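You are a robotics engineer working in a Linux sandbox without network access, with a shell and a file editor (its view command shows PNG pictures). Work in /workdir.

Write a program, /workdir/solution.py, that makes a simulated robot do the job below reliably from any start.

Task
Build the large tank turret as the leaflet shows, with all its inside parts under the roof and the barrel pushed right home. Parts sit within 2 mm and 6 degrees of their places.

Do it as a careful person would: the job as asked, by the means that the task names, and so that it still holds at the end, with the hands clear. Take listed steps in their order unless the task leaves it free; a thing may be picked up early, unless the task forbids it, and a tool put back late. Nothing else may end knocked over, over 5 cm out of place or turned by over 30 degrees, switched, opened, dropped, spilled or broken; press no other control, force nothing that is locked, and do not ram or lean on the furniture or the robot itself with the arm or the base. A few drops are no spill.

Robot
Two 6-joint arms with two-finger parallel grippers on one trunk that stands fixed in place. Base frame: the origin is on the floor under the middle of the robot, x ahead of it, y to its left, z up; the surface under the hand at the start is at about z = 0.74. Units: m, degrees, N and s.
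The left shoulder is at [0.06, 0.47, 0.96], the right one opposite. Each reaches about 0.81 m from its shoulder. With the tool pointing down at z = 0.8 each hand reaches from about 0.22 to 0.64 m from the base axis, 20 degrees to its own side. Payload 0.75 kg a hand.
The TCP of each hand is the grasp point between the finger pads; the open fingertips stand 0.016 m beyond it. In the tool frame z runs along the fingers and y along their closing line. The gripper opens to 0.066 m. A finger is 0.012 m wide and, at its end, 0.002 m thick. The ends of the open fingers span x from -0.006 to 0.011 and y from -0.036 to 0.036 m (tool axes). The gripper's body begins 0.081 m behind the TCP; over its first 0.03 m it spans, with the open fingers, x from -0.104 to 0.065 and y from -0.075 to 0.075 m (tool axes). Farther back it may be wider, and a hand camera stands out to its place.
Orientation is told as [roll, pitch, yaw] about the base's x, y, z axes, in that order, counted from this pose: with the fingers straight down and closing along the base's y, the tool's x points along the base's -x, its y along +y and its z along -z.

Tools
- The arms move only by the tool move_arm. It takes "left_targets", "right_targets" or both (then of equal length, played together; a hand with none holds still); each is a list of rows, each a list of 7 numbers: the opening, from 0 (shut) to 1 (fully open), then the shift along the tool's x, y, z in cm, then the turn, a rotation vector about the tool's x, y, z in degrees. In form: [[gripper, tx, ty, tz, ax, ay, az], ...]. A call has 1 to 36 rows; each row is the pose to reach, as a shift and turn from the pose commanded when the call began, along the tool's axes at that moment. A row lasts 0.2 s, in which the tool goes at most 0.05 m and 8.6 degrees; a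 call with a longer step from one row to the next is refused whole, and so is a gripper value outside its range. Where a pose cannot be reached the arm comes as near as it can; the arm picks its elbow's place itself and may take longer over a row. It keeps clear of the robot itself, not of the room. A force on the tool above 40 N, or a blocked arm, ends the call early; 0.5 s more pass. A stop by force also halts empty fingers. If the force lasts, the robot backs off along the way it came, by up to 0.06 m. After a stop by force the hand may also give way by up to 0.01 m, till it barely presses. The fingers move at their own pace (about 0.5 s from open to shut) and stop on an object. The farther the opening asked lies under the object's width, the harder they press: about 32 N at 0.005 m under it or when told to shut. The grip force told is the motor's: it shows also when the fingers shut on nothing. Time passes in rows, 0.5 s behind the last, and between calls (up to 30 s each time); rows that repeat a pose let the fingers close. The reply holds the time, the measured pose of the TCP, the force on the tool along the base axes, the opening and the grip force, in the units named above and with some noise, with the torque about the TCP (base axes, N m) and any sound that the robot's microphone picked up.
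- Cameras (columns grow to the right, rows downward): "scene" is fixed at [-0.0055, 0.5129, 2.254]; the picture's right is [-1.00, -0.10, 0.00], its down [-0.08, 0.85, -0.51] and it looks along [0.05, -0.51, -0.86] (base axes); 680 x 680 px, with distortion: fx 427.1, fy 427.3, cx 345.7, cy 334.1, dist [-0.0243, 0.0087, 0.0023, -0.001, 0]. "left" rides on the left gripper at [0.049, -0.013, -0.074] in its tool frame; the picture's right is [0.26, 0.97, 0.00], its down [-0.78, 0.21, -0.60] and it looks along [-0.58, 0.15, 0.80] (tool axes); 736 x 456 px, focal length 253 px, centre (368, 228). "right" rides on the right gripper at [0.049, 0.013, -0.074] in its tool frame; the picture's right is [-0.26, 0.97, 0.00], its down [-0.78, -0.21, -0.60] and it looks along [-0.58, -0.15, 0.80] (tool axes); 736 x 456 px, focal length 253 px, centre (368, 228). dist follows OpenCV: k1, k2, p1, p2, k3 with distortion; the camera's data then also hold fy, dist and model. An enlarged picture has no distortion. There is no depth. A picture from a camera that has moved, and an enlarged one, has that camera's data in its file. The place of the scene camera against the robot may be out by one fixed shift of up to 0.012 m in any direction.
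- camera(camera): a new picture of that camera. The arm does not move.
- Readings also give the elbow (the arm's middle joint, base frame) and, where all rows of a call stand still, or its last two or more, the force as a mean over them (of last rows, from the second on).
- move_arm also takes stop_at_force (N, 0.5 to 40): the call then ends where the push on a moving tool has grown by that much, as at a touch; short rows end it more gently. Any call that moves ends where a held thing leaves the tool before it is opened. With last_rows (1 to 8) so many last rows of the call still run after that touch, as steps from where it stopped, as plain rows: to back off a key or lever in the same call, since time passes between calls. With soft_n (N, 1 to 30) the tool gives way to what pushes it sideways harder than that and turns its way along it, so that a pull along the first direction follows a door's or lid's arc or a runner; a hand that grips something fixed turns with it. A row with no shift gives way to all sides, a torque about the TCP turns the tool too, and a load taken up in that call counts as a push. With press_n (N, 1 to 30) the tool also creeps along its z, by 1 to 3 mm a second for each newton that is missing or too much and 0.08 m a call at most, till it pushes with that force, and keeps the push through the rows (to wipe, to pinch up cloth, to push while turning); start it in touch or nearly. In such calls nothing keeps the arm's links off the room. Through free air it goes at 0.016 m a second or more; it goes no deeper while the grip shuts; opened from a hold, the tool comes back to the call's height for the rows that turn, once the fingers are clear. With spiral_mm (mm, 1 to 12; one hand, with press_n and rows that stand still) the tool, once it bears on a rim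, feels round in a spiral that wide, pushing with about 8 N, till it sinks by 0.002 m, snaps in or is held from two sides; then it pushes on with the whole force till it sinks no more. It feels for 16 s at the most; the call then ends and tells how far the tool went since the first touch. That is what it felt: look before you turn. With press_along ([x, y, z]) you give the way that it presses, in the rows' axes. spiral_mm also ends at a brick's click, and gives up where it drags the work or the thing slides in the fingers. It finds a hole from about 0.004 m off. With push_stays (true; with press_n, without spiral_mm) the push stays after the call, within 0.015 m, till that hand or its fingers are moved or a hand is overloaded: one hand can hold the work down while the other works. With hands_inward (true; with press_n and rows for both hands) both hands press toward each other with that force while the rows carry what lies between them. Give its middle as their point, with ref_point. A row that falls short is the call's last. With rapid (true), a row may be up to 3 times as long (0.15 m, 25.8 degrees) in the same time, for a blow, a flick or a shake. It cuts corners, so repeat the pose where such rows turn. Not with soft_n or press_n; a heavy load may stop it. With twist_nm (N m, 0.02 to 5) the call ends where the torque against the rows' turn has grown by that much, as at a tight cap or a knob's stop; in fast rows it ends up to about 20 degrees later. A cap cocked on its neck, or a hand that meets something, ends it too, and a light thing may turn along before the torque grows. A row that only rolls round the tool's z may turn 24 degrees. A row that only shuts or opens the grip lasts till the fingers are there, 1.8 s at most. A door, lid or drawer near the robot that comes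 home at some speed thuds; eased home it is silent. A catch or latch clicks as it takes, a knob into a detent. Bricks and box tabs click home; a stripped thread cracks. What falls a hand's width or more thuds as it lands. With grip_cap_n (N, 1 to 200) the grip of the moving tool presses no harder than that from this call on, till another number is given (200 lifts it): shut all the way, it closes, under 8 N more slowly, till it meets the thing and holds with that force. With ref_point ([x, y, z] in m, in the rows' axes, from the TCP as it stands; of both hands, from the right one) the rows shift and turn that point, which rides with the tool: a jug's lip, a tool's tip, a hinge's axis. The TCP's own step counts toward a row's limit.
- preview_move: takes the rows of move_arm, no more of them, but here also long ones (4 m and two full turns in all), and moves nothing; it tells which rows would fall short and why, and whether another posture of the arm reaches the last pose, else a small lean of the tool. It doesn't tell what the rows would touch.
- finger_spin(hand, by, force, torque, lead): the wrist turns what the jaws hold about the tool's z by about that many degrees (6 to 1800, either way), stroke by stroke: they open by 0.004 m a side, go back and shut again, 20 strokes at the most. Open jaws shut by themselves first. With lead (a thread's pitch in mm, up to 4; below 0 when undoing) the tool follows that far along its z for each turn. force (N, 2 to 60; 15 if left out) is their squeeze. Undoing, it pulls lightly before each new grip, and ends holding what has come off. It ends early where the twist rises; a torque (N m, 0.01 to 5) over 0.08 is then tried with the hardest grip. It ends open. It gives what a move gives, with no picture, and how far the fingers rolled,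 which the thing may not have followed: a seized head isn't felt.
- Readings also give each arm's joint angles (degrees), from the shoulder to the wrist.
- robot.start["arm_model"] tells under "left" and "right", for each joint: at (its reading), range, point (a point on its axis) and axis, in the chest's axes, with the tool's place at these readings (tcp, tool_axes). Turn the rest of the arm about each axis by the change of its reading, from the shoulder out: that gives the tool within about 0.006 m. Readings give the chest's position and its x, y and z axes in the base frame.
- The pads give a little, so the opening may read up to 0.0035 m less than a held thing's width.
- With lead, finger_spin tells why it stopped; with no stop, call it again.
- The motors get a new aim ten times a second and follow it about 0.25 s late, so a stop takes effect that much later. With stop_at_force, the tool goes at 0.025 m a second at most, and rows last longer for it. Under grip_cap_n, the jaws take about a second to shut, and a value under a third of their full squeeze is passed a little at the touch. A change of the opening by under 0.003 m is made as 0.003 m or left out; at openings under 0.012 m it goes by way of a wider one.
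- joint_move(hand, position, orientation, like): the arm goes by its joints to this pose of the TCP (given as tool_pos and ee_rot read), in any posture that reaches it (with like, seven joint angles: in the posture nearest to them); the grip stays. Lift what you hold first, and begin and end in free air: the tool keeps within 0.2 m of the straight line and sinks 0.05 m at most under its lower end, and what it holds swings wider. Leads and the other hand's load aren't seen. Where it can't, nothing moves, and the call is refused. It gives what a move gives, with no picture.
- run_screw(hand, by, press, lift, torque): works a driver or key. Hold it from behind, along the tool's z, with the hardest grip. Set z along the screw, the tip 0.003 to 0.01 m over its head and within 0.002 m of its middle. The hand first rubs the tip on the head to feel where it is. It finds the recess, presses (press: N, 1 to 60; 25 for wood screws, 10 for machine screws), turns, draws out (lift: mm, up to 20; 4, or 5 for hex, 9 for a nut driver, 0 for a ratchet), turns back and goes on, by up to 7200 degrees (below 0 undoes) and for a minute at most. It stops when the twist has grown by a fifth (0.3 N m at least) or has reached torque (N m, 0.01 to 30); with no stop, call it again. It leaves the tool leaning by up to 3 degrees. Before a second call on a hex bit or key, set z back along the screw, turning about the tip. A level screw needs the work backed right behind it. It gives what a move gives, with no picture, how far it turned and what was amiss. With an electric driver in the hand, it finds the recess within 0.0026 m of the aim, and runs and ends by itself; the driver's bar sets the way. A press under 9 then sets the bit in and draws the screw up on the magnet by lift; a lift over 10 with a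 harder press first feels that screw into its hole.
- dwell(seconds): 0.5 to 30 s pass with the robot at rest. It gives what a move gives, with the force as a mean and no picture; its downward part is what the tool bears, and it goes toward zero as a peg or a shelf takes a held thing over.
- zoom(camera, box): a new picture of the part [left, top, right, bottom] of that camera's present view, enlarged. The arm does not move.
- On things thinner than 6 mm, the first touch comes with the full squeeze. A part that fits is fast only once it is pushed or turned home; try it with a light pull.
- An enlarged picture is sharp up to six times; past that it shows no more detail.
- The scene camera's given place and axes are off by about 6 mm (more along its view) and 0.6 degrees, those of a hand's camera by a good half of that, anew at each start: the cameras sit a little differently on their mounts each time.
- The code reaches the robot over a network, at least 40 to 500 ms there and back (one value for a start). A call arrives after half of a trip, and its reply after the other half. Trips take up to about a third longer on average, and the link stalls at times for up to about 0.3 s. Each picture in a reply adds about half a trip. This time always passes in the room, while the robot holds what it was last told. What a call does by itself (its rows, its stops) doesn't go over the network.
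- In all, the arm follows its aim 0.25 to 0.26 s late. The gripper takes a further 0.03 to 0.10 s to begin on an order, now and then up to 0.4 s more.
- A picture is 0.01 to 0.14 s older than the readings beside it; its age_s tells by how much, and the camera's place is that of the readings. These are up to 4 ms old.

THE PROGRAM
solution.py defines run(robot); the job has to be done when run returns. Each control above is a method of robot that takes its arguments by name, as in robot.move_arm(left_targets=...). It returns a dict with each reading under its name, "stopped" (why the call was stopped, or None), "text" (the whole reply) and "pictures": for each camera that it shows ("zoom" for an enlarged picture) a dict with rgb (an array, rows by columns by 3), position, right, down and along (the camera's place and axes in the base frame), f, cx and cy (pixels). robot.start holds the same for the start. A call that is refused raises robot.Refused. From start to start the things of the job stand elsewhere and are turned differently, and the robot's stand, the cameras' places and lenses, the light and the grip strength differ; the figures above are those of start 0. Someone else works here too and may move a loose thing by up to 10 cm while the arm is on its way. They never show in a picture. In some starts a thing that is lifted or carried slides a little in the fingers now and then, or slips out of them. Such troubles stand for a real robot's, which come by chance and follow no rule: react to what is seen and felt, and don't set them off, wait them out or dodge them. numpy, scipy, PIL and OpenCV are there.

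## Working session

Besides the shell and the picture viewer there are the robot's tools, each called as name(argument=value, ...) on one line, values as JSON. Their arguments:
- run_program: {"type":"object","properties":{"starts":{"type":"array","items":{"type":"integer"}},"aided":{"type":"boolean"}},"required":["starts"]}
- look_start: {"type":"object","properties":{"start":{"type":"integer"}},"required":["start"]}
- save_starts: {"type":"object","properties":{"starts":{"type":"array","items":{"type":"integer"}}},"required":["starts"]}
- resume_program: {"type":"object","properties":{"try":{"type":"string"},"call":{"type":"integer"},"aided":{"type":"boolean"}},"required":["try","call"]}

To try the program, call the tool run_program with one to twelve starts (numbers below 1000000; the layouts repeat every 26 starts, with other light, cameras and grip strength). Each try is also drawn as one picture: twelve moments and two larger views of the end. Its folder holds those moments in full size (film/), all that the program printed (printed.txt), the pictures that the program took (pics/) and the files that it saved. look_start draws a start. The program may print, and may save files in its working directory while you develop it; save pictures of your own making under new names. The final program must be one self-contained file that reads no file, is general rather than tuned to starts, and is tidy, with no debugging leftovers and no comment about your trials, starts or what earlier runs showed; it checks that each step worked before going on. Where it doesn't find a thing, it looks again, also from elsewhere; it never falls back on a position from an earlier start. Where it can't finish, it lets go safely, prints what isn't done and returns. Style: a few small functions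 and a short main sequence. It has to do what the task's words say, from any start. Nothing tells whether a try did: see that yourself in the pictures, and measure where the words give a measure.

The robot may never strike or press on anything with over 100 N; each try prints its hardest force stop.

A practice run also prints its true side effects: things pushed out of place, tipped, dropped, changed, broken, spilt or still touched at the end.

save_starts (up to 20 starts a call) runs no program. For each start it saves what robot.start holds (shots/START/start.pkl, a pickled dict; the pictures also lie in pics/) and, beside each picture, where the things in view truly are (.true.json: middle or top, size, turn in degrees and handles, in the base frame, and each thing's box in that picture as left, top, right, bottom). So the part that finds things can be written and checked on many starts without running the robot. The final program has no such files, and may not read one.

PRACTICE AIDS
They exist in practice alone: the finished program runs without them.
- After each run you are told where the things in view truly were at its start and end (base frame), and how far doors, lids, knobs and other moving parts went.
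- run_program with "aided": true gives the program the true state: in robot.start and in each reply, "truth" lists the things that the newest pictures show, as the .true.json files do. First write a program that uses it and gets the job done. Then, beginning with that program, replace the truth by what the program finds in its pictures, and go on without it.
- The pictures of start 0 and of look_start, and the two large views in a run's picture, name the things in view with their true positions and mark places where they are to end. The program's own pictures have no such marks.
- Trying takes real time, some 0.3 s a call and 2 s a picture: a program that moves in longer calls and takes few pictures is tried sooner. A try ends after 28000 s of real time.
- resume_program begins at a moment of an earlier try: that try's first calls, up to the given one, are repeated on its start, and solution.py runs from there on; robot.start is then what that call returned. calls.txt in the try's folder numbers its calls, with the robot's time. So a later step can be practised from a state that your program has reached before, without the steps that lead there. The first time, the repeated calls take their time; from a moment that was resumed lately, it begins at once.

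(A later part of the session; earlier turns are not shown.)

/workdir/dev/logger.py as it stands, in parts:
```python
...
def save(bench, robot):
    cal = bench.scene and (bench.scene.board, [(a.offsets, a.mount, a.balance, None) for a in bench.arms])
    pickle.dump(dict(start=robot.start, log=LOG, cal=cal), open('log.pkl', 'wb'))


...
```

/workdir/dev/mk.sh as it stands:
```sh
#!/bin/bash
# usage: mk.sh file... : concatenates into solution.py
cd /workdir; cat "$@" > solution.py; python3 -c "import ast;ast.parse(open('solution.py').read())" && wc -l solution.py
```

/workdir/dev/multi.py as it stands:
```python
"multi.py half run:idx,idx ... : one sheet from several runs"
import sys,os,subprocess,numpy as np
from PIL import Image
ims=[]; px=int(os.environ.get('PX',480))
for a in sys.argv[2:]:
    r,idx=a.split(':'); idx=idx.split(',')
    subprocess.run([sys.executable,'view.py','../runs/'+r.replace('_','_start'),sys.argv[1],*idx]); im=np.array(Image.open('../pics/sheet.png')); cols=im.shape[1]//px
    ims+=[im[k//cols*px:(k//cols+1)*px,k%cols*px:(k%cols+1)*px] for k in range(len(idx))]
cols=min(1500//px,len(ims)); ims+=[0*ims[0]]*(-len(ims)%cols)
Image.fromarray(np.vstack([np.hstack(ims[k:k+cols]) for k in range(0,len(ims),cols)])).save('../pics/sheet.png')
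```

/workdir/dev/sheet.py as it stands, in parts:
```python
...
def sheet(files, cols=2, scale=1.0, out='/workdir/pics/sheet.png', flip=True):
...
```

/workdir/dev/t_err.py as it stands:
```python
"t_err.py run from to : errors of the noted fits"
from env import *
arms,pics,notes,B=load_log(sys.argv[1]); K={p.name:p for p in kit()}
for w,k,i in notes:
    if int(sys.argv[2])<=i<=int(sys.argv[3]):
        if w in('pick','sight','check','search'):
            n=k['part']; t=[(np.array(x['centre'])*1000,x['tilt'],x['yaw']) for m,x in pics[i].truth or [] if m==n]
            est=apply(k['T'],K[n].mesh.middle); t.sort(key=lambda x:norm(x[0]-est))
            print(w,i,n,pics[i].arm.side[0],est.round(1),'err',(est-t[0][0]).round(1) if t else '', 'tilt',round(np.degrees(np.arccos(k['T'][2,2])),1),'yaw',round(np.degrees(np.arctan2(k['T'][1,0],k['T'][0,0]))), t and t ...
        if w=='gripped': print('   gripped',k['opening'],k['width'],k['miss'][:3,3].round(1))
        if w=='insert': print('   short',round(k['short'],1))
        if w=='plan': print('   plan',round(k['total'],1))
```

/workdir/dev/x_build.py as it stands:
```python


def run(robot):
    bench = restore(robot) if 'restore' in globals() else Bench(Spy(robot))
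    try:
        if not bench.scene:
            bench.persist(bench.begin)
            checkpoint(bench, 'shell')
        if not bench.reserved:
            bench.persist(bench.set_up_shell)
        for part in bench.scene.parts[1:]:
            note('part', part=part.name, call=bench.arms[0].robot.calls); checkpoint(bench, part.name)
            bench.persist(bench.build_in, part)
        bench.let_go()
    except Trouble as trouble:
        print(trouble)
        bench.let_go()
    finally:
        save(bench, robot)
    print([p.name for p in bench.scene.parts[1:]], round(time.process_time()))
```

View /workdir/pics/sheet.png

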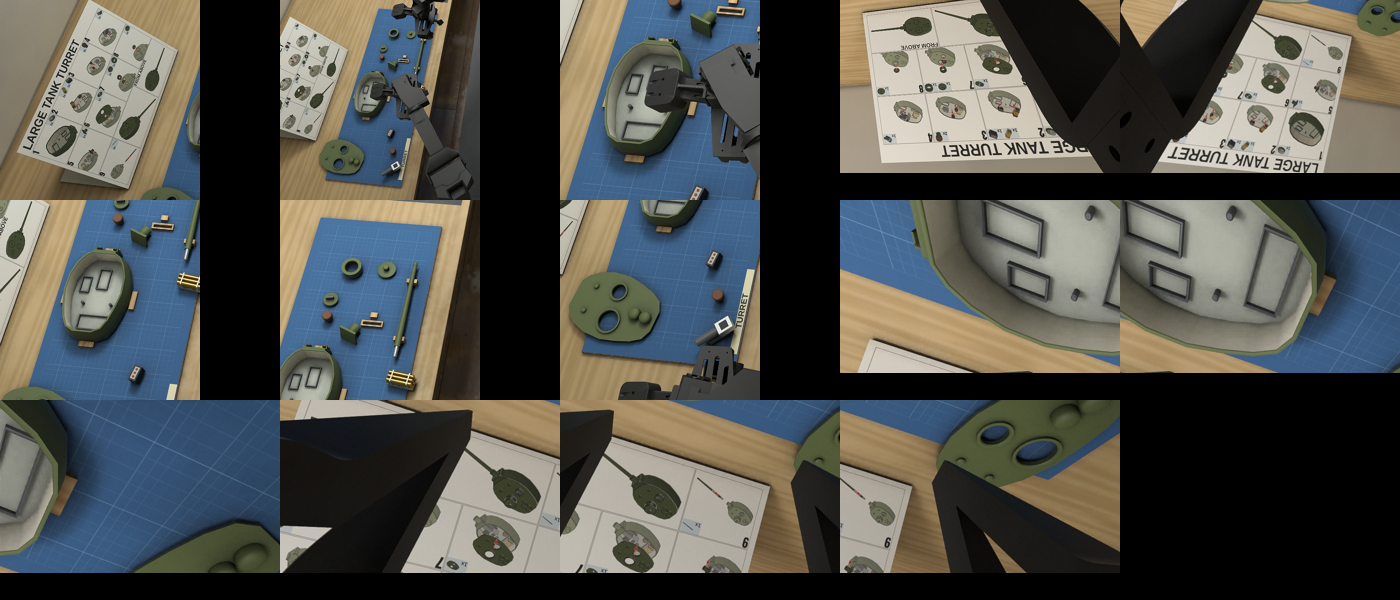

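```bash
cd /workdir; python3 - <<'EOF'
from PIL import Image
a=Image.open('runs/003_start0/pics/004_zoom.png').convert('RGB').rotate(180); b=Image.open('runs/003_start0/pics/005_zoom.png').convert('RGB').rotate(180)
import cv2, numpy as np
c=np.array(Image.open('runs/003_start0/pics/001_zoom.png').convert('RGB')); s=c.shape[0]/200
src=np.float32([[17,153],[93,5],[177,48],[128,188]])*s
M=cv2.getPerspectiveTransform(src,np.float32([[0,0],[1200,0],[1200,850],[0,850]]))
w=cv2.warpPerspective(c,M,(1200,850),flags=cv2.INTER_CUBIC)
S=Image.new('RGB',(1472,456+850)); S.paste(b,(0,0)); S.paste(a,(736,0)); S.paste(Image.fromarray(w),(0,456)); S.save('pics/sheet.png')
EOF
```

```text
(no output)
```

View /workdir/pics/sheet.png

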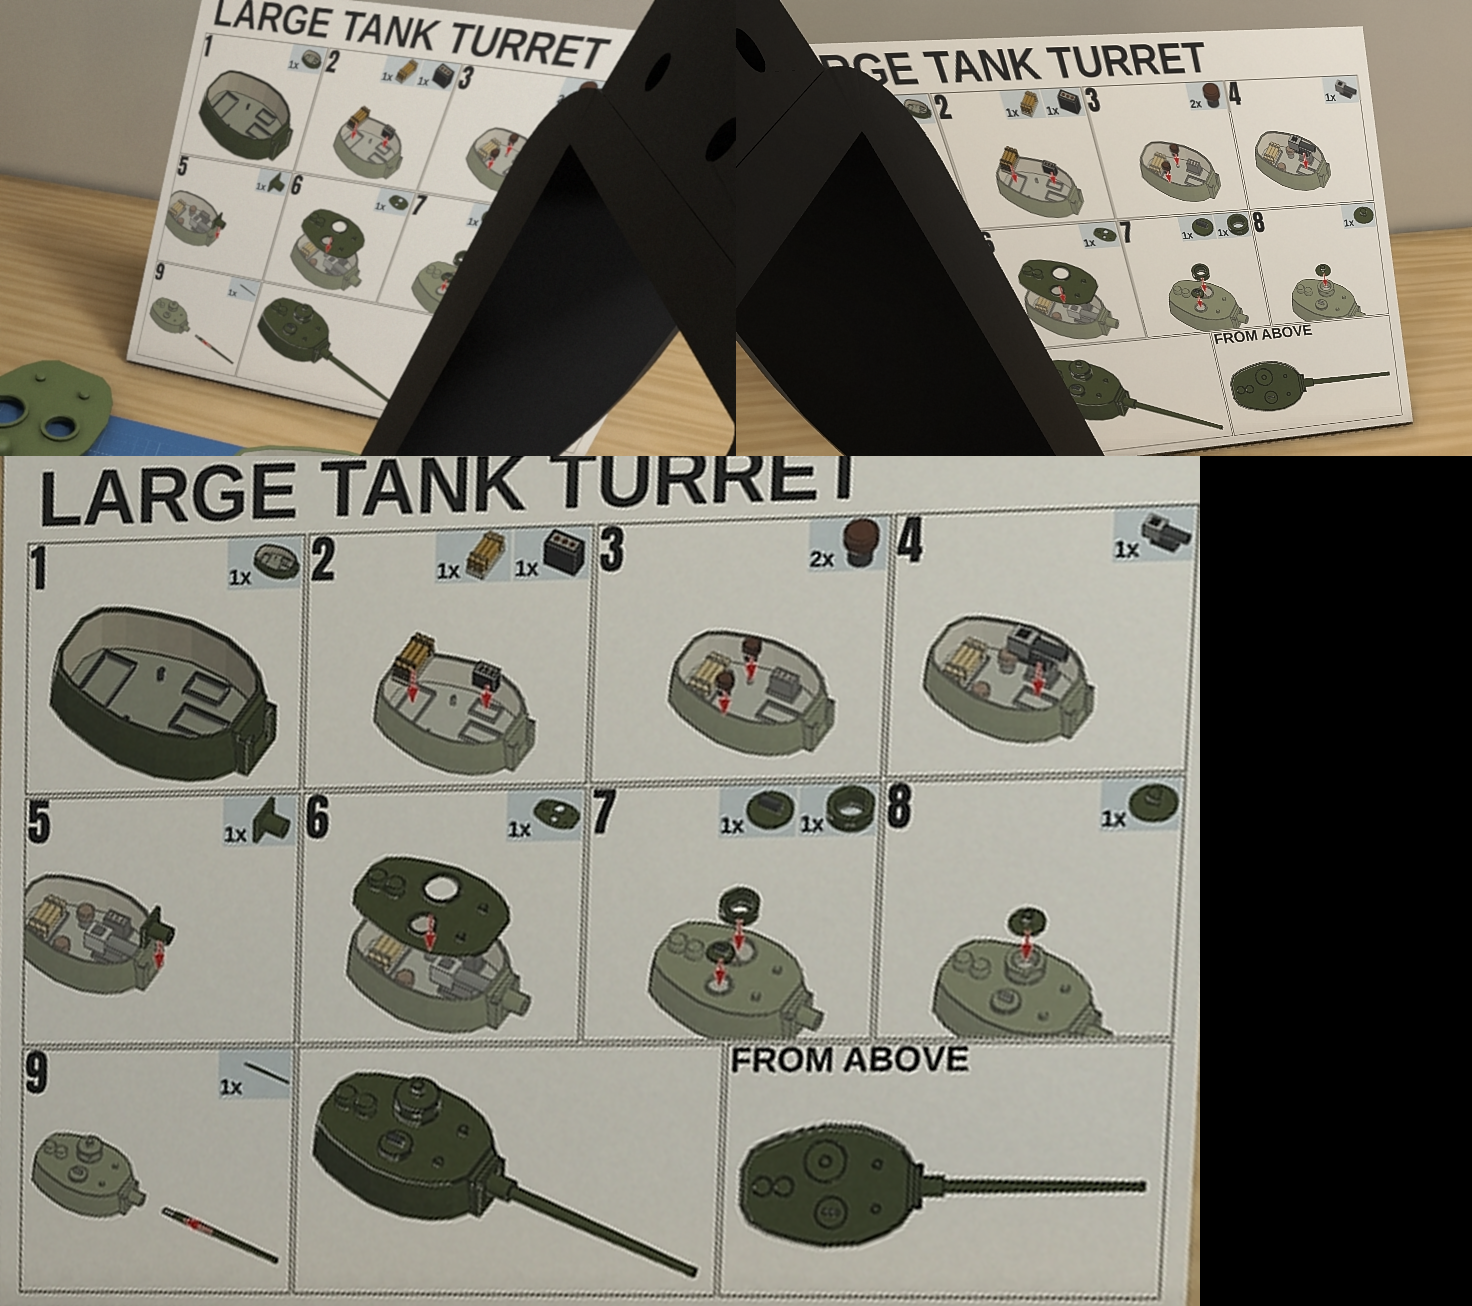

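```bash
cd /workdir; dev/mk.sh src/*.py dev/logger.py dev/x_build.py
```

```text
1602 solution.py
```

run_program(starts=[59,60,61,62,63,64,65,66,67,68,69,70], aided=true)

```text
start 59: the program ran to its end; ended at 1302 s after 616 calls; force stops 0; side effects: none; picture: runs/038_start59/film.png
truly, at the start (base frame, m): model breech middle [0.356, 0.299, 0.766], turned 45.0 degrees; model radio middle [0.578, 0.187, 0.761], turned -127.0 degrees; stowage rack middle [0.336, 0.006, 0.763], turned 148.0 degrees; round turret seat middle [0.437, -0.051, 0.761], turned 55.0 degrees; round turret seat middle [0.342, -0.169, 0.761], turned -90.0 degrees; turret roof middle [0.611, 0.361, 0.758], turned 104.0 degrees; turret cupola middle [0.519, -0.26, 0.759], turned 17.0 degrees; wide cupola hatch middle [0.524, -0.358, 0.758], turned 169.0 degrees; small roof hatch middle [0.564, -0.199, 0.757], turned -90.0 degrees; turret mantlet middle [0.544, -0.107, 0.763], turned 152.0 degrees; model barrel middle [0.373, -0.163, 0.764], turned -90.0 degrees; turret project board middle [0.485, 0.0, 0.752], turned -90.0 degrees; large turret shell middle [0.54, 0.049, 0.773], turned -90.0 degrees
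truly, at the end (base frame, m): turret roof middle [0.409, 0.212, 0.804], turned -110.0 degrees; turret cupola middle [0.435, 0.205, 0.81], turned 9.0 degrees; wide cupola hatch middle [0.434, 0.205, 0.825], turned -109.0 degrees; small roof hatch middle [0.381, 0.216, 0.808], turned 71.0 degrees; turret mantlet middle [0.372, 0.108, 0.775], turned -110.0 degrees; model barrel middle [0.334, 0.006, 0.768], turned -110.0 degrees; large turret shell middle [0.408, 0.207, 0.773], turned -110.0 degrees
[] 147

start 60: the program ran to its end; ended at 1749 s after 773 calls; force stops 0; side effects: none; picture: runs/038_start60/film.png
truly, at the start (base frame, m): model breech middle [0.42, 0.387, 0.766], turned 140.0 degrees; model radio middle [0.627, 0.181, 0.761], turned -68.0 degrees; stowage rack middle [0.573, -0.143, 0.763], turned -50.0 degrees; round turret seat middle [0.485, -0.161, 0.761], turned 150.0 degrees; round turret seat middle [0.438, 0.185, 0.761], turned -100.0 degrees; turret roof middle [0.563, 0.328, 0.76], turned -173.0 degrees; turret cupola middle [0.508, -0.265, 0.759], turned 101.0 degrees; wide cupola hatch middle [0.491, -0.398, 0.758], turned 167.0 degrees; small roof hatch middle [0.427, -0.054, 0.757], turned -42.0 degrees; turret mantlet middle [0.388, 0.002, 0.763], turned 1.0 degrees; model barrel middle [0.342, -0.089, 0.754], turned 90.0 degrees; turret project board middle [0.485, 0.0, 0.752], turned -90.0 degrees; large turret shell middle [0.54, 0.049, 0.773], turned -90.0 degrees
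truly, at the end (base frame, m): turret roof middle [0.401, 0.209, 0.804], turned -111.0 degrees; turret cupola middle [0.427, 0.201, 0.81], turned 9.0 degrees; wide cupola hatch middle [0.427, 0.201, 0.825], turned -75.0 degrees; small roof hatch middle [0.373, 0.213, 0.808], turned 67.0 degrees; turret mantlet middle [0.361, 0.106, 0.775], turned -111.0 degrees; model barrel middle [0.321, 0.005, 0.769], turned -111.0 degrees; large turret shell middle [0.399, 0.204, 0.773], turned -111.0 degrees
the radio does not go in
[] 132

start 61: the program ran to its end; ended at 1405 s after 617 calls; force stops 0; side effects: none; picture: runs/038_start61/film.png
truly, at the start (base frame, m): model breech middle [0.372, 0.294, 0.766], turned 75.0 degrees; model radio middle [0.375, 0.375, 0.761], turned 5.0 degrees; stowage rack middle [0.317, -0.106, 0.76], turned 101.0 degrees; round turret seat middle [0.436, 0.062, 0.761], turned 61.0 degrees; round turret seat middle [0.41, -0.028, 0.761], turned 85.0 degrees; turret roof middle [0.52, 0.327, 0.76], turned -70.0 degrees; turret cupola middle [0.477, -0.234, 0.759], turned 7.0 degrees; wide cupola hatch middle [0.477, -0.438, 0.75], turned 130.0 degrees; small roof hatch middle [0.419, -0.148, 0.758], turned -99.0 degrees; turret mantlet middle [0.514, -0.173, 0.763], turned -161.0 degrees; model barrel middle [0.373, -0.163, 0.764], turned -90.0 degrees; turret project board middle [0.485, 0.0, 0.752], turned -90.0 degrees; large turret shell middle [0.54, 0.049, 0.773], turned -90.0 degrees
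truly, at the end (base frame, m): turret roof middle [0.393, 0.198, 0.804], turned -110.0 degrees; turret cupola middle [0.419, 0.191, 0.81], turned -50.0 degrees; wide cupola hatch middle [0.418, 0.191, 0.825], turned 70.0 degrees; small roof hatch middle [0.365, 0.202, 0.808], turned 70.0 degrees; turret mantlet middle [0.356, 0.095, 0.775], turned -110.0 degrees; model barrel middle [0.318, -0.008, 0.769], turned -110.0 degrees; large turret shell middle [0.391, 0.194, 0.773], turned -110.0 degrees
[] 129

start 62: the program ran to its end; ended at 1371 s after 664 calls; force stops 0; side effects: none; picture: runs/038_start62/film.png
truly, at the start (base frame, m): model breech middle [0.55, 0.249, 0.766], turned -17.0 degrees; model radio middle [0.383, 0.256, 0.761], turned 171.0 degrees; stowage rack middle [0.382, -0.132, 0.763], turned 47.0 degrees; round turret seat middle [0.358, 0.422, 0.761], turned -107.0 degrees; round turret seat middle [0.263, 0.337, 0.75], turned -96.0 degrees; turret roof middle [0.534, 0.398, 0.76], turned -105.0 degrees; turret cupola middle [0.424, -0.209, 0.759], turned 96.0 degrees; wide cupola hatch middle [0.407, -0.328, 0.758], turned -8.0 degrees; small roof hatch middle [0.276, -0.274, 0.754], turned -155.0 degrees; turret mantlet middle [0.339, -0.278, 0.763], turned 142.0 degrees; model barrel middle [0.323, -0.113, 0.764], turned -90.0 degrees; large turret shell middle [0.49, 0.099, 0.773], turned -90.0 degrees; turret project board middle [0.435, 0.05, 0.752], turned -90.0 degrees
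truly, at the end (base frame, m): turret roof middle [0.385, 0.222, 0.804], turned -98.0 degrees; turret cupola middle [0.412, 0.22, 0.81], turned -98.0 degrees; wide cupola hatch middle [0.412, 0.22, 0.825], turned 102.0 degrees; small roof hatch middle [0.357, 0.22, 0.808], turned 82.0 degrees; turret mantlet middle [0.369, 0.113, 0.775], turned -98.0 degrees; model barrel middle [0.353, 0.005, 0.768], turned -99.0 degrees; large turret shell middle [0.384, 0.217, 0.773], turned -98.0 degrees; duster middle [0.531, -0.612, 0.756], its own corners [[0.473, -0.676, 0.741], [0.433, -0.604, 0.743], [0.617, -0.594, 0.741], [0.597, -0.681, 0.741]], 27% lying open; turret project board middle [0.435, 0.05, 0.752], turned -90.0 degrees
the cupola is no longer where it was
[] 137

start 63: the program ran to its end; ended at 1472 s after 640 calls; force stops 0; side effects: none; picture: runs/038_start63/film.png
truly, at the start (base frame, m): model breech middle [0.383, 0.25, 0.766], turned 140.0 degrees; model radio middle [0.461, 0.227, 0.761], turned -40.0 degrees; stowage rack middle [0.453, 0.149, 0.763], turned 8.0 degrees; round turret seat middle [0.429, 0.541, 0.761], turned -110.0 degrees; round turret seat middle [0.467, -0.003, 0.761], turned -64.0 degrees; turret roof middle [0.572, 0.49, 0.76], turned 62.0 degrees; turret cupola middle [0.475, -0.264, 0.755], turned -70.0 degrees; wide cupola hatch middle [0.585, -0.184, 0.758], turned 68.0 degrees; small roof hatch middle [0.373, -0.256, 0.75], turned -106.0 degrees; turret mantlet middle [0.362, 0.009, 0.755], turned 171.0 degrees; model barrel middle [0.423, -0.013, 0.764], turned -90.0 degrees; turret project board middle [0.535, 0.15, 0.752], turned -90.0 degrees; large turret shell middle [0.59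, 0.199, 0.773], turned -90.0 degrees
truly, at the end (base frame, m): turret roof middle [0.441, 0.223, 0.804], turned -109.0 degrees; turret cupola middle [0.466, 0.216, 0.81], turned -172.0 degrees; wide cupola hatch middle [0.466, 0.216, 0.825], turned 155.0 degrees; small roof hatch middle [0.413, 0.227, 0.808], turned 72.0 degrees; turret mantlet middle [0.405, 0.119, 0.775], turned -109.0 degrees; model barrel middle [0.369, 0.016, 0.769], turned -109.0 degrees; large turret shell middle [0.44, 0.219, 0.773], turned -109.0 degrees; turret project board middle [0.535, 0.15, 0.752], turned -90.0 degrees; duster middle [0.631, -0.512, 0.756], its own corners [[0.573, -0.576, 0.741], [0.533, -0.504, 0.743], [0.717, -0.494, 0.741], [0.697, -0.581, 0.741]], 27% lying open
[] 147

start 64: the program ran to its end; ended at 1391 s after 643 calls; force stops 0; side effects: none; picture: runs/038_start64/film.png
truly, at the start (base frame, m): model breech middle [0.394, 0.375, 0.766], turned 104.0 degrees; model radio middle [0.421, 0.059, 0.761], turned -41.0 degrees; stowage rack middle [0.643, 0.201, 0.763], turned -162.0 degrees; round turret seat middle [0.405, 0.204, 0.761], turned -166.0 degrees; round turret seat middle [0.401, 0.112, 0.761], turned -18.0 degrees; turret roof middle [0.605, 0.378, 0.76], turned -109.0 degrees; turret cupola middle [0.559, -0.364, 0.759], turned 157.0 degrees; wide cupola hatch middle [0.598, -0.25, 0.758], turned 51.0 degrees; small roof hatch middle [0.378, -0.27, 0.755], turned -86.0 degrees; turret mantlet middle [0.607, -0.107, 0.763], turned 60.0 degrees; model barrel middle [0.423, -0.163, 0.764], turned -90.0 degrees; large turret shell middle [0.59, 0.049, 0.773], turned -90.0 degrees; turret project board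 middle [0.535, 0.0, 0.752], turned -90.0 degrees
truly, at the end (base frame, m): turret roof middle [0.442, 0.203, 0.804], turned -119.0 degrees; turret cupola middle [0.467, 0.191, 0.81], turned 120.0 degrees; wide cupola hatch middle [0.466, 0.19, 0.825], turned 32.0 degrees; small roof hatch middle [0.415, 0.211, 0.808], turned 60.0 degrees; turret mantlet middle [0.389, 0.107, 0.775], turned -119.0 degrees; model barrel middle [0.336, 0.011, 0.769], turned -119.0 degrees; large turret shell middle [0.44, 0.199, 0.773], turned -119.0 degrees
[] 125

start 65: the program ran to its end; ended at 1302 s after 620 calls; force stops 0; side effects: none; picture: runs/038_start65/film.png
truly, at the start (base frame, m): model breech middle [0.293, 0.345, 0.766], turned 118.0 degrees; model radio middle [0.408, 0.318, 0.761], turned 87.0 degrees; stowage rack middle [0.369, -0.05, 0.763], turned 29.0 degrees; round turret seat middle [0.327, 0.156, 0.761], turned -25.0 degrees; round turret seat middle [0.294, 0.041, 0.761], turned -113.0 degrees; turret roof middle [0.465, 0.211, 0.76], turned -4.0 degrees; turret cupola middle [0.4, -0.427, 0.759], turned 91.0 degrees; wide cupola hatch middle [0.456, -0.274, 0.758], turned 169.0 degrees; small roof hatch middle [0.523, -0.194, 0.757], turned 159.0 degrees; turret mantlet middle [0.279, -0.187, 0.759], turned 16.0 degrees; model barrel middle [0.323, -0.213, 0.764], turned -90.0 degrees; large turret shell middle [0.49, -0.001, 0.773], turned -90.0 degrees; turret project board middle [0.435, -0.05, 0.752], turned -90.0 degrees; turret leaflet middle [0.698, -0.03, 0.873], turned -89.0 degrees
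truly, at the end (base frame, m): turret roof middle [0.364, 0.206, 0.804], turned -99.0 degrees; turret cupola middle [0.39, 0.204, 0.81], turned -39.0 degrees; wide cupola hatch middle [0.39, 0.203, 0.825], turned 86.0 degrees; small roof hatch middle [0.335, 0.204, 0.808], turned -99.0 degrees; turret mantlet middle [0.346, 0.098, 0.775], turned -99.0 degrees; model barrel middle [0.328, -0.01, 0.769], turned -100.0 degrees; large turret shell middle [0.363, 0.201, 0.773], turned -99.0 degrees; turret project board middle [0.435, -0.05, 0.752], turned -90.0 degrees
[] 139

start 66: the program ran to its end; ended at 1377 s after 575 calls; force stops 0; side effects: none; picture: runs/038_start66/film.png
truly, at the start (base frame, m): model breech middle [0.44, 0.36, 0.766], turned 130.0 degrees; model radio middle [0.532, 0.207, 0.761], turned -149.0 degrees; stowage rack middle [0.432, 0.216, 0.763], turned 52.0 degrees; round turret seat middle [0.348, 0.378, 0.761], turned 48.0 degrees; round turret seat middle [0.434, -0.1, 0.761], turned -55.0 degrees; turret roof middle [0.575, 0.334, 0.76], turned -4.0 degrees; turret cupola middle [0.492, -0.224, 0.759], turned 28.0 degrees; wide cupola hatch middle [0.489, -0.336, 0.758], turned -73.0 degrees; small roof hatch middle [0.362, -0.285, 0.757], turned 140.0 degrees; turret mantlet middle [0.532, -0.111, 0.763], turned 177.0 degrees; model barrel middle [0.351, -0.108, 0.754], turned -65.0 degrees; turret project board middle [0.485, 0.0, 0.752], turned -90.0 degrees; large turret shell middle [0.54, 0.049, 0.773], turned -90.0 degrees
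truly, at the end (base frame, m): turret roof middle [0.394, 0.221, 0.804], turned -110.0 degrees; turret cupola middle [0.42, 0.213, 0.81], turned -50.0 degrees; wide cupola hatch middle [0.42, 0.213, 0.825], turned 19.0 degrees; small roof hatch middle [0.366, 0.224, 0.808], turned -111.0 degrees; turret mantlet middle [0.356, 0.118, 0.775], turned -110.0 degrees; model barrel middle [0.318, 0.015, 0.769], turned -110.0 degrees; large turret shell middle [0.392, 0.216, 0.773], turned -110.0 degrees
[] 124

start 67: the program ran to its end; ended at 1436 s after 608 calls; force stops 0; side effects: none; picture: runs/038_start67/film.png
truly, at the start (base frame, m): model breech middle [0.444, 0.327, 0.766], turned 114.0 degrees; model radio middle [0.543, 0.166, 0.761], turned 156.0 degrees; stowage rack middle [0.447, 0.196, 0.763], turned 131.0 degrees; round turret seat middle [0.634, 0.144, 0.761], turned 42.0 degrees; round turret seat middle [0.591, -0.243, 0.761], turned 33.0 degrees; turret roof middle [0.666, 0.28, 0.76], turned 11.0 degrees; turret cupola middle [0.479, -0.326, 0.759], turned 81.0 degrees; wide cupola hatch middle [0.525, -0.424, 0.758], turned 154.0 degrees; small roof hatch middle [0.389, -0.419, 0.757], turned -76.0 degrees; turret mantlet middle [0.427, 0.04, 0.763], turned 121.0 degrees; model barrel middle [0.423, -0.213, 0.764], turned -90.0 degrees; turret project board middle [0.535, -0.05, 0.752], turned -90.0 degrees; large turret shell middle [0.59, -0.001, 0.773], turned -90.0 degrees
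truly, at the end (base frame, m): turret roof middle [0.44, 0.193, 0.804], turned -123.0 degrees; turret cupola middle [0.464, 0.181, 0.81], turned 58.0 degrees; wide cupola hatch middle [0.464, 0.181, 0.825], turned 122.0 degrees; small roof hatch middle [0.414, 0.202, 0.808], turned -121.0 degrees; turret mantlet middle [0.381, 0.1, 0.775], turned -122.0 degrees; model barrel middle [0.322, 0.008, 0.769], turned -123.0 degrees; large turret shell middle [0.438, 0.189, 0.773], turned -122.0 degrees
[] 130

start 68: the program ran to its end; ended at 1600 s after 675 calls; force stops 0; side effects: none; picture: runs/038_start68/film.png
truly, at the start (base frame, m): model breech middle [0.381, 0.104, 0.766], turned 172.0 degrees; model radio middle [0.477, 0.215, 0.761], turned 101.0 degrees; stowage rack middle [0.476, -0.009, 0.763], turned -35.0 degrees; round turret seat middle [0.37, 0.178, 0.753], turned -80.0 degrees; turret roof middle [0.661, 0.294, 0.76], turned -36.0 degrees; turret cupola middle [0.583, -0.361, 0.759], turned -38.0 degrees; wide cupola hatch middle [0.5, -0.459, 0.755], turned 121.0 degrees; small roof hatch middle [0.409, -0.414, 0.757], turned 57.0 degrees; turret mantlet middle [0.617, -0.24, 0.763], turned 81.0 degrees; model barrel middle [0.389, -0.095, 0.754], turned -100.0 degrees; turret project board middle [0.535, -0.05, 0.752], turned -90.0 degrees; large turret shell middle [0.59, -0.001, 0.773], turned -90.0 degrees
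truly, at the end (base frame, m): turret roof middle [0.448, 0.208, 0.804], turned -121.0 degrees; turret cupola middle [0.472, 0.196, 0.81], turned -121.0 degrees; wide cupola hatch middle [0.471, 0.197, 0.825], turned 77.0 degrees; small roof hatch middle [0.422, 0.217, 0.808], turned 59.0 degrees; turret mantlet middle [0.391, 0.114, 0.775], turned -121.0 degrees; model barrel middle [0.334, 0.021, 0.769], turned -121.0 degrees; large turret shell middle [0.446, 0.204, 0.773], turned -121.0 degrees
[] 128

start 69: the program ran to its end; ended at 1481 s after 633 calls; force stops 0; side effects: none; picture: runs/038_start69/film.png
truly, at the start (base frame, m): model breech middle [0.365, 0.144, 0.766], turned -111.0 degrees; model radio middle [0.41, 0.374, 0.761], turned 3.0 degrees; stowage rack middle [0.365, 0.059, 0.763], turned 77.0 degrees; round turret seat middle [0.326, 0.0, 0.753], turned 11.0 degrees; round turret seat middle [0.357, 0.381, 0.761], turned 0.0 degrees; turret roof middle [0.573, 0.305, 0.76], turned -78.0 degrees; turret cupola middle [0.532, -0.315, 0.759], turned -25.0 degrees; wide cupola hatch middle [0.424, -0.438, 0.75], turned 14.0 degrees; small roof hatch middle [0.325, -0.259, 0.754], turned -58.0 degrees; turret mantlet middle [0.483, -0.098, 0.763], turned 155.0 degrees; model barrel middle [0.373, -0.163, 0.764], turned -90.0 degrees; large turret shell middle [0.54, 0.049, 0.773], turned -90.0 degrees; turret project board middle [0.485, 0.0, 0.752], turned -90.0 degrees
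truly, at the end (base frame, m): turret roof middle [0.394, 0.229, 0.804], turned -109.0 degrees; turret cupola middle [0.42, 0.223, 0.81], turned -169.0 degrees; wide cupola hatch middle [0.42, 0.223, 0.825], turned -52.0 degrees; small roof hatch middle [0.366, 0.233, 0.808], turned -109.0 degrees; turret mantlet middle [0.358, 0.125, 0.775], turned -109.0 degrees; model barrel middle [0.321, 0.022, 0.768], turned -110.0 degrees; large turret shell middle [0.392, 0.225, 0.773], turned -109.0 degrees
the cupola is no longer where it was
[] 139

start 70: the program ran to its end; ended at 1342 s after 619 calls; force stops 0; side effects: none; picture: runs/038_start70/film.png
truly, at the start (base frame, m): model breech middle [0.461, 0.392, 0.766], turned -120.0 degrees; model radio middle [0.324, 0.294, 0.758], turned -42.0 degrees; stowage rack middle [0.447, 0.219, 0.763], turned 155.0 degrees; round turret seat middle [0.322, 0.014, 0.753], turned 116.0 degrees; round turret seat middle [0.523, -0.089, 0.761], turned 13.0 degrees; turret roof middle [0.599, 0.311, 0.76], turned 172.0 degrees; turret cupola middle [0.534, -0.29, 0.759], turned -17.0 degrees; wide cupola hatch middle [0.462, -0.345, 0.758], turned -127.0 degrees; small roof hatch middle [0.355, -0.414, 0.75], turned -63.0 degrees; turret mantlet middle [0.423, 0.024, 0.763], turned -64.0 degrees; model barrel middle [0.39, -0.186, 0.754], turned -38.0 degrees; large turret shell middle [0.54, 0.049, 0.773], turned -90.0 degrees; turret project board middle [0.485, 0.0, 0.752], turned -90.0 degrees
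truly, at the end (base frame, m): turret roof middle [0.387, 0.21, 0.804], turned -109.0 degrees; turret cupola middle [0.412, 0.204, 0.81], turned -107.0 degrees; wide cupola hatch middle [0.412, 0.204, 0.825], turned -45.0 degrees; small roof hatch middle [0.359, 0.214, 0.808], turned 71.0 degrees; turret mantlet middle [0.351, 0.106, 0.775], turned -109.0 degrees; model barrel middle [0.316, 0.003, 0.769], turned -109.0 degrees; large turret shell middle [0.385, 0.206, 0.773], turned -109.0 degrees
[] 128
```

```bash
cd /workdir/dev; cat > ev.sh <<'EOF'
#!/bin/bash
# the unusual events of some runs, leaving out the usual ones
python3 events.py "$@" | sed -E 's/ sight#[0-9]+\[[0-9.]+mm [0-7]deg s0\.[3-9][0-9]\]//g; s/ sight#[0-9]+\[[01]\.[0-9]mm [0-9]+deg s0\.[3-9][0-9]\]//g; s/ check#[0-9]+\[[12]\.[0-9]mm 0deg s0\.[4-9][0-9]\]//; s/ watch#[0-9]+\[[34]mm s0\.[3-9][0-9]\]//g' | grep -v "^  [a-z ]*@[0-9]*:\( P\)*w* I-\?[01]\.[0-9] *$" | grep -v -E "barrel@[0-9]+:( P)+( -?[0-9]+/-?[0-9]+){7,11}$" | cut -c1-520
EOF
chmod +x ev.sh; ./ev.sh ../runs/038_*; python3 judge.py ../runs/038_* | grep -v "\. \. \. \. \. \. \. \. \. \. \.$"
```

```text
038_start59: search#21(breech>breech 0.14) search#22(breech>breech 0.14) site0 P(breech) P(shell) sight#32[5.3mm 2deg s0.28]
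038_start60: site3 P(seat) P(shell)
  radio@158: P Pwww I3.7 www I3.5 www I3.3 wwww I3.6 www I3.0 wwww I3.2  !!#51 the radio does not go in!! P pick#52[6.1mm 1deg s0.85]www I1.5 
038_start61: site3 P(breech) P(shell)
  mantlet@273: P pick#60[2.4mm 10deg s0.51] Pw I0.3 
  cupola@425: P pick#82[0.7mm 11deg s0.59] Pw I1.0 
038_start62: site3 P(radio) P(shell)
  seat@190: P P sight#49[0.1mm 0deg s0.20]w I0.1 
  small hatch@391: P P pick#80[4.5mm 1deg s0.74]www I1.3 
  cupola@445: P pick#85[22.1mm 7deg s0.03] !!#85 the cupola is no longer where it was!! P P I-0.1 
  barrel@591: P 22/0 17/0 11/0 6/0 5/0 0/0 -1/1 -1/5 -1/6 -1/9 watch#123[8mm s0.38]
038_start63: site14 P(rack) P(radio) P(breech) P(barrel) P(shell)
  cupola@415: P P I-0.1  check#92[0.9mm 0deg s0.19]
038_start64: site6 P(seat) P(seat) P(shell)
  mantlet@302: P P pick#66[4.3mm 0deg s0.80]ww I0.4 
  small hatch@396: P pick#77[4.7mm 3deg s0.76] P pick#80[4.1mm 0deg s0.71]wwww I1.7 
  cupola@463: P P pick#88[4.4mm 1deg s0.65]w I0.6 
  barrel@572: P watch#104[5mm s0.50] watch#105[5mm s0.40] watch#106[5mm s0.51] 20/0 17/0 12/0 7/0 3/0 -0/0 0/3 -0/6 -0/9 watch#107[5mm s0.40]
038_start65: site17 P(seat) P(roof) P(shell) sight#33[5.0mm 2deg s0.29]
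  cupola@436: P pick#82[0.6mm 8deg s0.66] P I-0.3 
  barrel@539: P 18/0 14/0 11/0 8/0 3/0 2/2 1/3 0/6 -0/8 watch#104[5mm s0.42]
038_start66: site3 P(rack) P(shell)
038_start67: site5 P(rack) P(mantlet) P(shell)
  mantlet@311: P sight#65[2.4mm 9deg s0.58]ww I-0.1 
  roof@350: P sight#71[2.0mm 12deg s0.61]ww I0.8 
038_start68: site13 P(radio) P(seat) P(seat) P(breech) P(shell)
038_start69: site3 P(rack) P(breech) P(shell)
  cupola@415: P pick#82[25.9mm 123deg s0.03] !!#82 the cupola is no longer where it was!! P P I0.1  check#105[0.9mm 0deg s0.23]
038_start70: site3 P(rack) P(shell)
038_start59 . . . . . . . . . wide [0 -2 0] y0 t0 .
038_start64 . . . . . . . . . wide [2 0 0] y-0 t0 .
038_start68 . . . . . . . . . wide [0 -2 0] y-0 t0 .
```

```bash
cd /workdir/dev; python3 t_err.py ../runs/038_start60 37 57; PX=480 python3 multi.py 60 038_60:42,43,45,51,52,55
```

```text
sight 37 rack l [399.4 261.  822.9] err [-3.6 -0.  -2.1] tilt 0.2 yaw 70 (1, -110.0) 0.41 lean 16
sight 38 rack l [398.7 260.  775.3] err [-3.3 -1.  -1.7] tilt 0.1 yaw 70 (1, -110.0) 0.34 lean 16
   short -0.5
check 39 rack l [400.5 261.8 765.8] err [-3.5 -1.2 -1.2] tilt 1.0 yaw 70 (0, -110.0) 0.35 lean 17
   plan 9.7
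pick 40 radio l [622.4 179.1 760.4] err [-4.6 -1.9 -0.6] tilt 0.0 yaw 111 (0, -68.0) 0.86 lean 25
   gripped 28.9 30 [-0.3  0.8 -1. ]
sight 41 radio l [623.3 176.9 783.4] err [-3.7 -3.1 -0.6] tilt 0.7 yaw 111 (1, -68.0) 0.81 lean 25
sight 42 radio l [440.6 329.6 772. ] err [-4.4 -0.4 -2. ] tilt 0.2 yaw 0 (0, -180.0) 0.87 lean 25
   plan 2.3
pick 43 radio l [442.1 328.9 760.4] err [-4.9 -0.1 -0.6] tilt 0.0 yaw 0 (0, -179.0) 0.84 lean 16
   gripped 28.9 30 [-0.7  0.5 -0.8]
sight 44 radio l [441.6 329.6 780.6] err [-4.4 -0.4 -1.4] tilt 0.4 yaw 0 (1, -179.0) 0.84 lean 16
sight 45 radio l [405.8 173.5 820.8] err [-5.2 -0.5  3.8] tilt 0.1 yaw 70 (1, -110.0) 0.7 lean 16
sight 46 radio l [404.2 172.6 774.5] err [-4.8 -1.4  3.5] tilt 0.3 yaw 69 (1, -110.0) 0.74 lean 16
   short 3.7
sight 47 radio l [404.1 171.8 775.6] err [-4.9 -1.2  3.6] tilt 0.5 yaw 69 (1, -110.0) 0.71 lean 16
   short 3.5
sight 48 radio l [405.6 171.7 774.8] err [-4.4 -1.3  3.8] tilt 0.6 yaw 69 (1, -111.0) 0.72 lean 16
   short 3.3
sight 49 radio l [405.7 168.7 774.4] err [-4.3 -1.3  3.4] tilt 0.4 yaw 68 (1, -111.0) 0.72 lean 16
   short 3.6
sight 50 radio l [405.7 170.  774.8] err [-4.3 -1.   2.8] tilt 0.6 yaw 68 (1, -112.0) 0.73 lean 16
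   short 3.0
sight 51 radio l [408.5 165.2 775.9] err [-4.5 -0.8  2.9] tilt 0.7 yaw 68 (1, -112.0) 0.8 lean 16
   short 3.2
   plan 2.2
pick 52 radio l [445.  329.2 760.4] err [-5.   0.2 -0.6] tilt 0.2 yaw 0 (0, -179.0) 0.85 lean 16
   gripped 28.9 30 [ 0.8 -0.8  0.3]
sight 53 radio l [444.  328.2 781.2] err [-4.  -0.8 -1.8] tilt 0.7 yaw 0 (1, -179.0) 0.63 lean 17
sight 54 radio l [406.2 166.7 820.8] err [-4.8 -0.3  0.8] tilt 0.4 yaw -113 (1, 68.0) 0.83 lean 17
sight 55 radio l [408.7 165.5 772.6] err [-5.3 -0.5  1.6] tilt 0.2 yaw -113 (1, 68.0) 0.81 lean 17
   short 1.5
check 56 radio l [412.  163.7 764.6] err [-5.  -1.3 -0.4] tilt 2.2 yaw -113 (0, 68.0) 0.71 lean 17
   plan 8.6
pick 57 seat r [ 477.8 -162.2  759.7] err [-7.2 -1.2 -1.3] tilt 0.0 yaw 14 (0, 150.0) 0.52 lean 16
   gripped 20.299999999999997 22 [ 0.3 -2.   0.6]
```

View /workdir/pics/sheet.png

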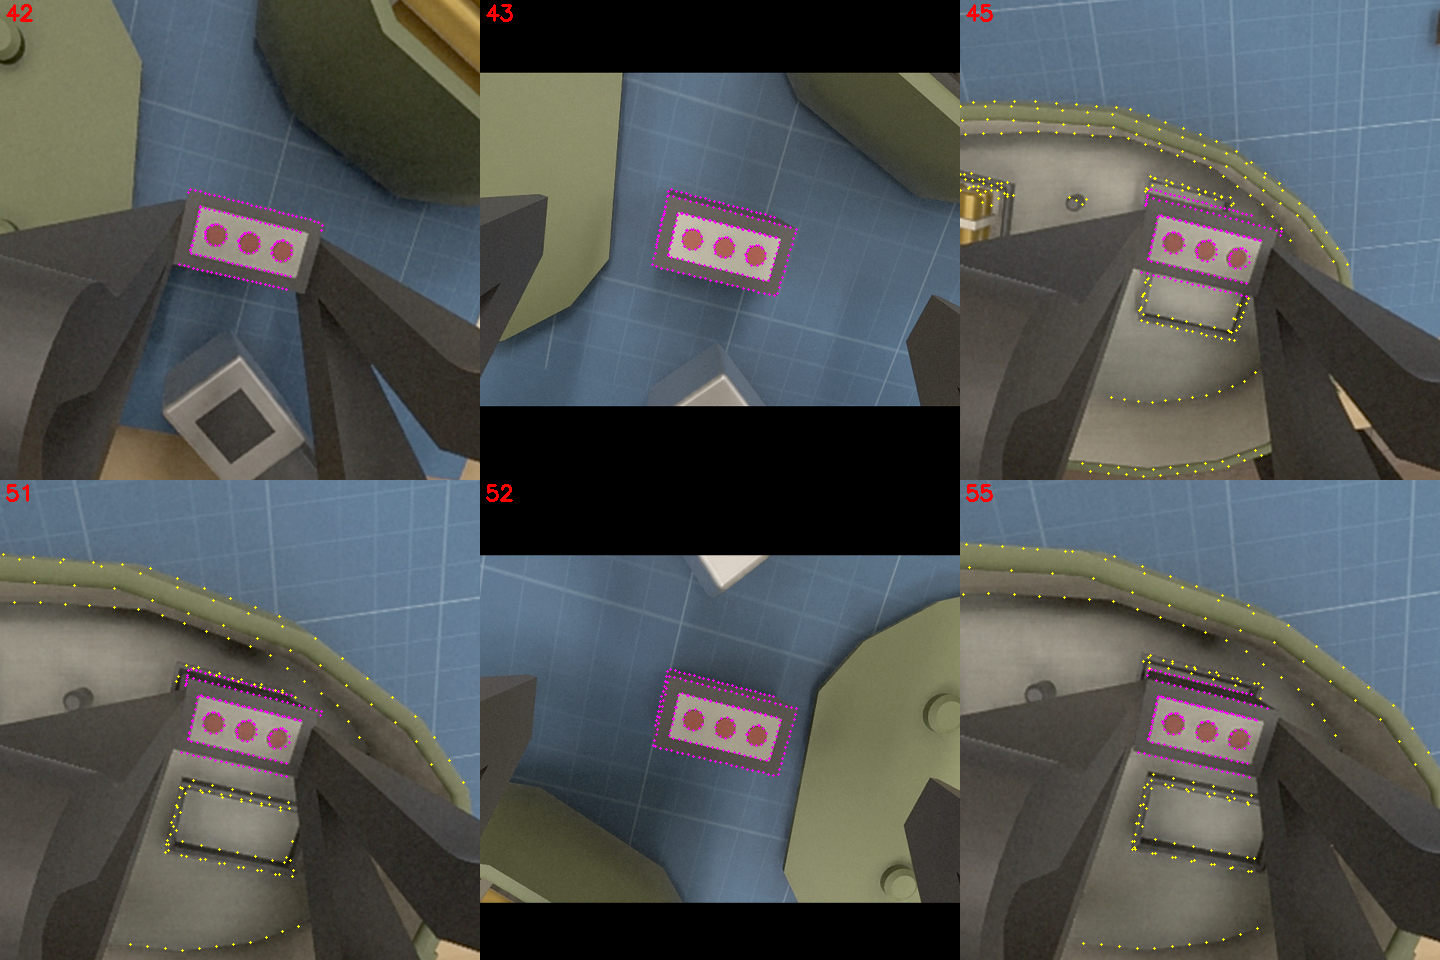

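```bash
cd /workdir/dev; cat t_scores.py | head -20; python3 t_scores.py ../runs/03[5678]_* | tail -50; PX=480 python3 multi.py 70 038_63:92 038_69:105 037_57:98
```

```text
"scores of the searches, right and wrong"
from env import *
K={p.name:p for p in kit()}; R={}; 
for f in sys.argv[1:]:
    L=pickle.load(open(f+'/log.pkl','rb')); i=-1; truth=[]
    for w,k in L['log']:
        if w=='picture': i+=1
        if w=='truth': truth=[(NAME.get(SHORT.get(x['name']),SHORT.get(x['name'],x['name'])),x) for x in (k['things'] if isinstance(k,dict) else k)]
        if w=='search':
            n=k['best']; c=apply(k['T'],K[n].mesh.middle); t=[(c-1000*np.array(x['centre']),x) for m,x in truth if m==n and 'centre' in x]
            d,x=min(t,key=lambda t:norm(t[0])) if t else (np.full(3,99),None)
            ok=norm(d[:2])<11 and abs(d[2])<4
            R.setdefault(n,[]).append((round(k['score'],2),ok))
            if not ok and k['score']>.15: print(f[-11:],i,k['part'],'>',n,round(k['score'],2),d.round())
for n,v in R.items(): print(n,'right',sorted(float(s) for s,ok in v if ok)[:6],'median',np.median([s for s,ok in v if ok]),'wrong',sorted(float(s) for s,ok in v if not ok)[-4:])
036_start29 17 cupola > mantlet 0.5 [11.  8.  0.]
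036_start29 18 cupola > wide hatch 0.65 [11.  4. -0.]
036_start29 20 small hatch > small hatch 0.41 [11.  6. -0.]
036_start40 24 rack > radio 0.29 [-104.   19.   -5.]
036_start46 19 mantlet > mantlet 0.25 [-5. -6. 13.]
036_start49 14 roof > roof 0.47 [-10.  10.  -0.]
036_start49 15 shell > shell 0.46 [-4. 10. -0.]
036_start49 21 breech > breech 0.61 [-10.   8.  -0.]
036_start49 55 radio > radio 0.52 [-6.  9.  0.]
roof right [0.37, 0.39, 0.4, 0.41, 0.41, 0.41] median 0.46 wrong [0.47]
shell right [0.37, 0.38, 0.39, 0.39, 0.4, 0.41] median 0.45 wrong [0.05, 0.06, 0.46]
barrel right [0.55, 0.6, 0.62, 0.63, 0.64, 0.65] median 0.72 wrong []
wide hatch right [0.51, 0.54, 0.55, 0.56, 0.56, 0.57] median 0.63 wrong [0.65]
cupola right [0.37, 0.38, 0.38, 0.39, 0.39, 0.39] median 0.435 wrong []
mantlet right [0.39, 0.39, 0.41, 0.42, 0.43, 0.44] median 0.545 wrong [0.25, 0.5]
small hatch right [0.46, 0.47, 0.49, 0.54, 0.54, 0.54] median 0.59 wrong [0.41]
breech right [0.37, 0.51, 0.54, 0.54, 0.55, 0.56] median 0.61 wrong [0.14, 0.14, 0.61]
seat right [0.32, 0.33, 0.34, 0.35, 0.35, 0.35] median 0.455 wrong []
rack right [0.23, 0.29, 0.32, 0.32, 0.34, 0.34] median 0.39 wrong []
radio right [0.5, 0.52, 0.52, 0.52, 0.53, 0.54] median 0.6 wrong [0.13, 0.29, 0.52]
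```

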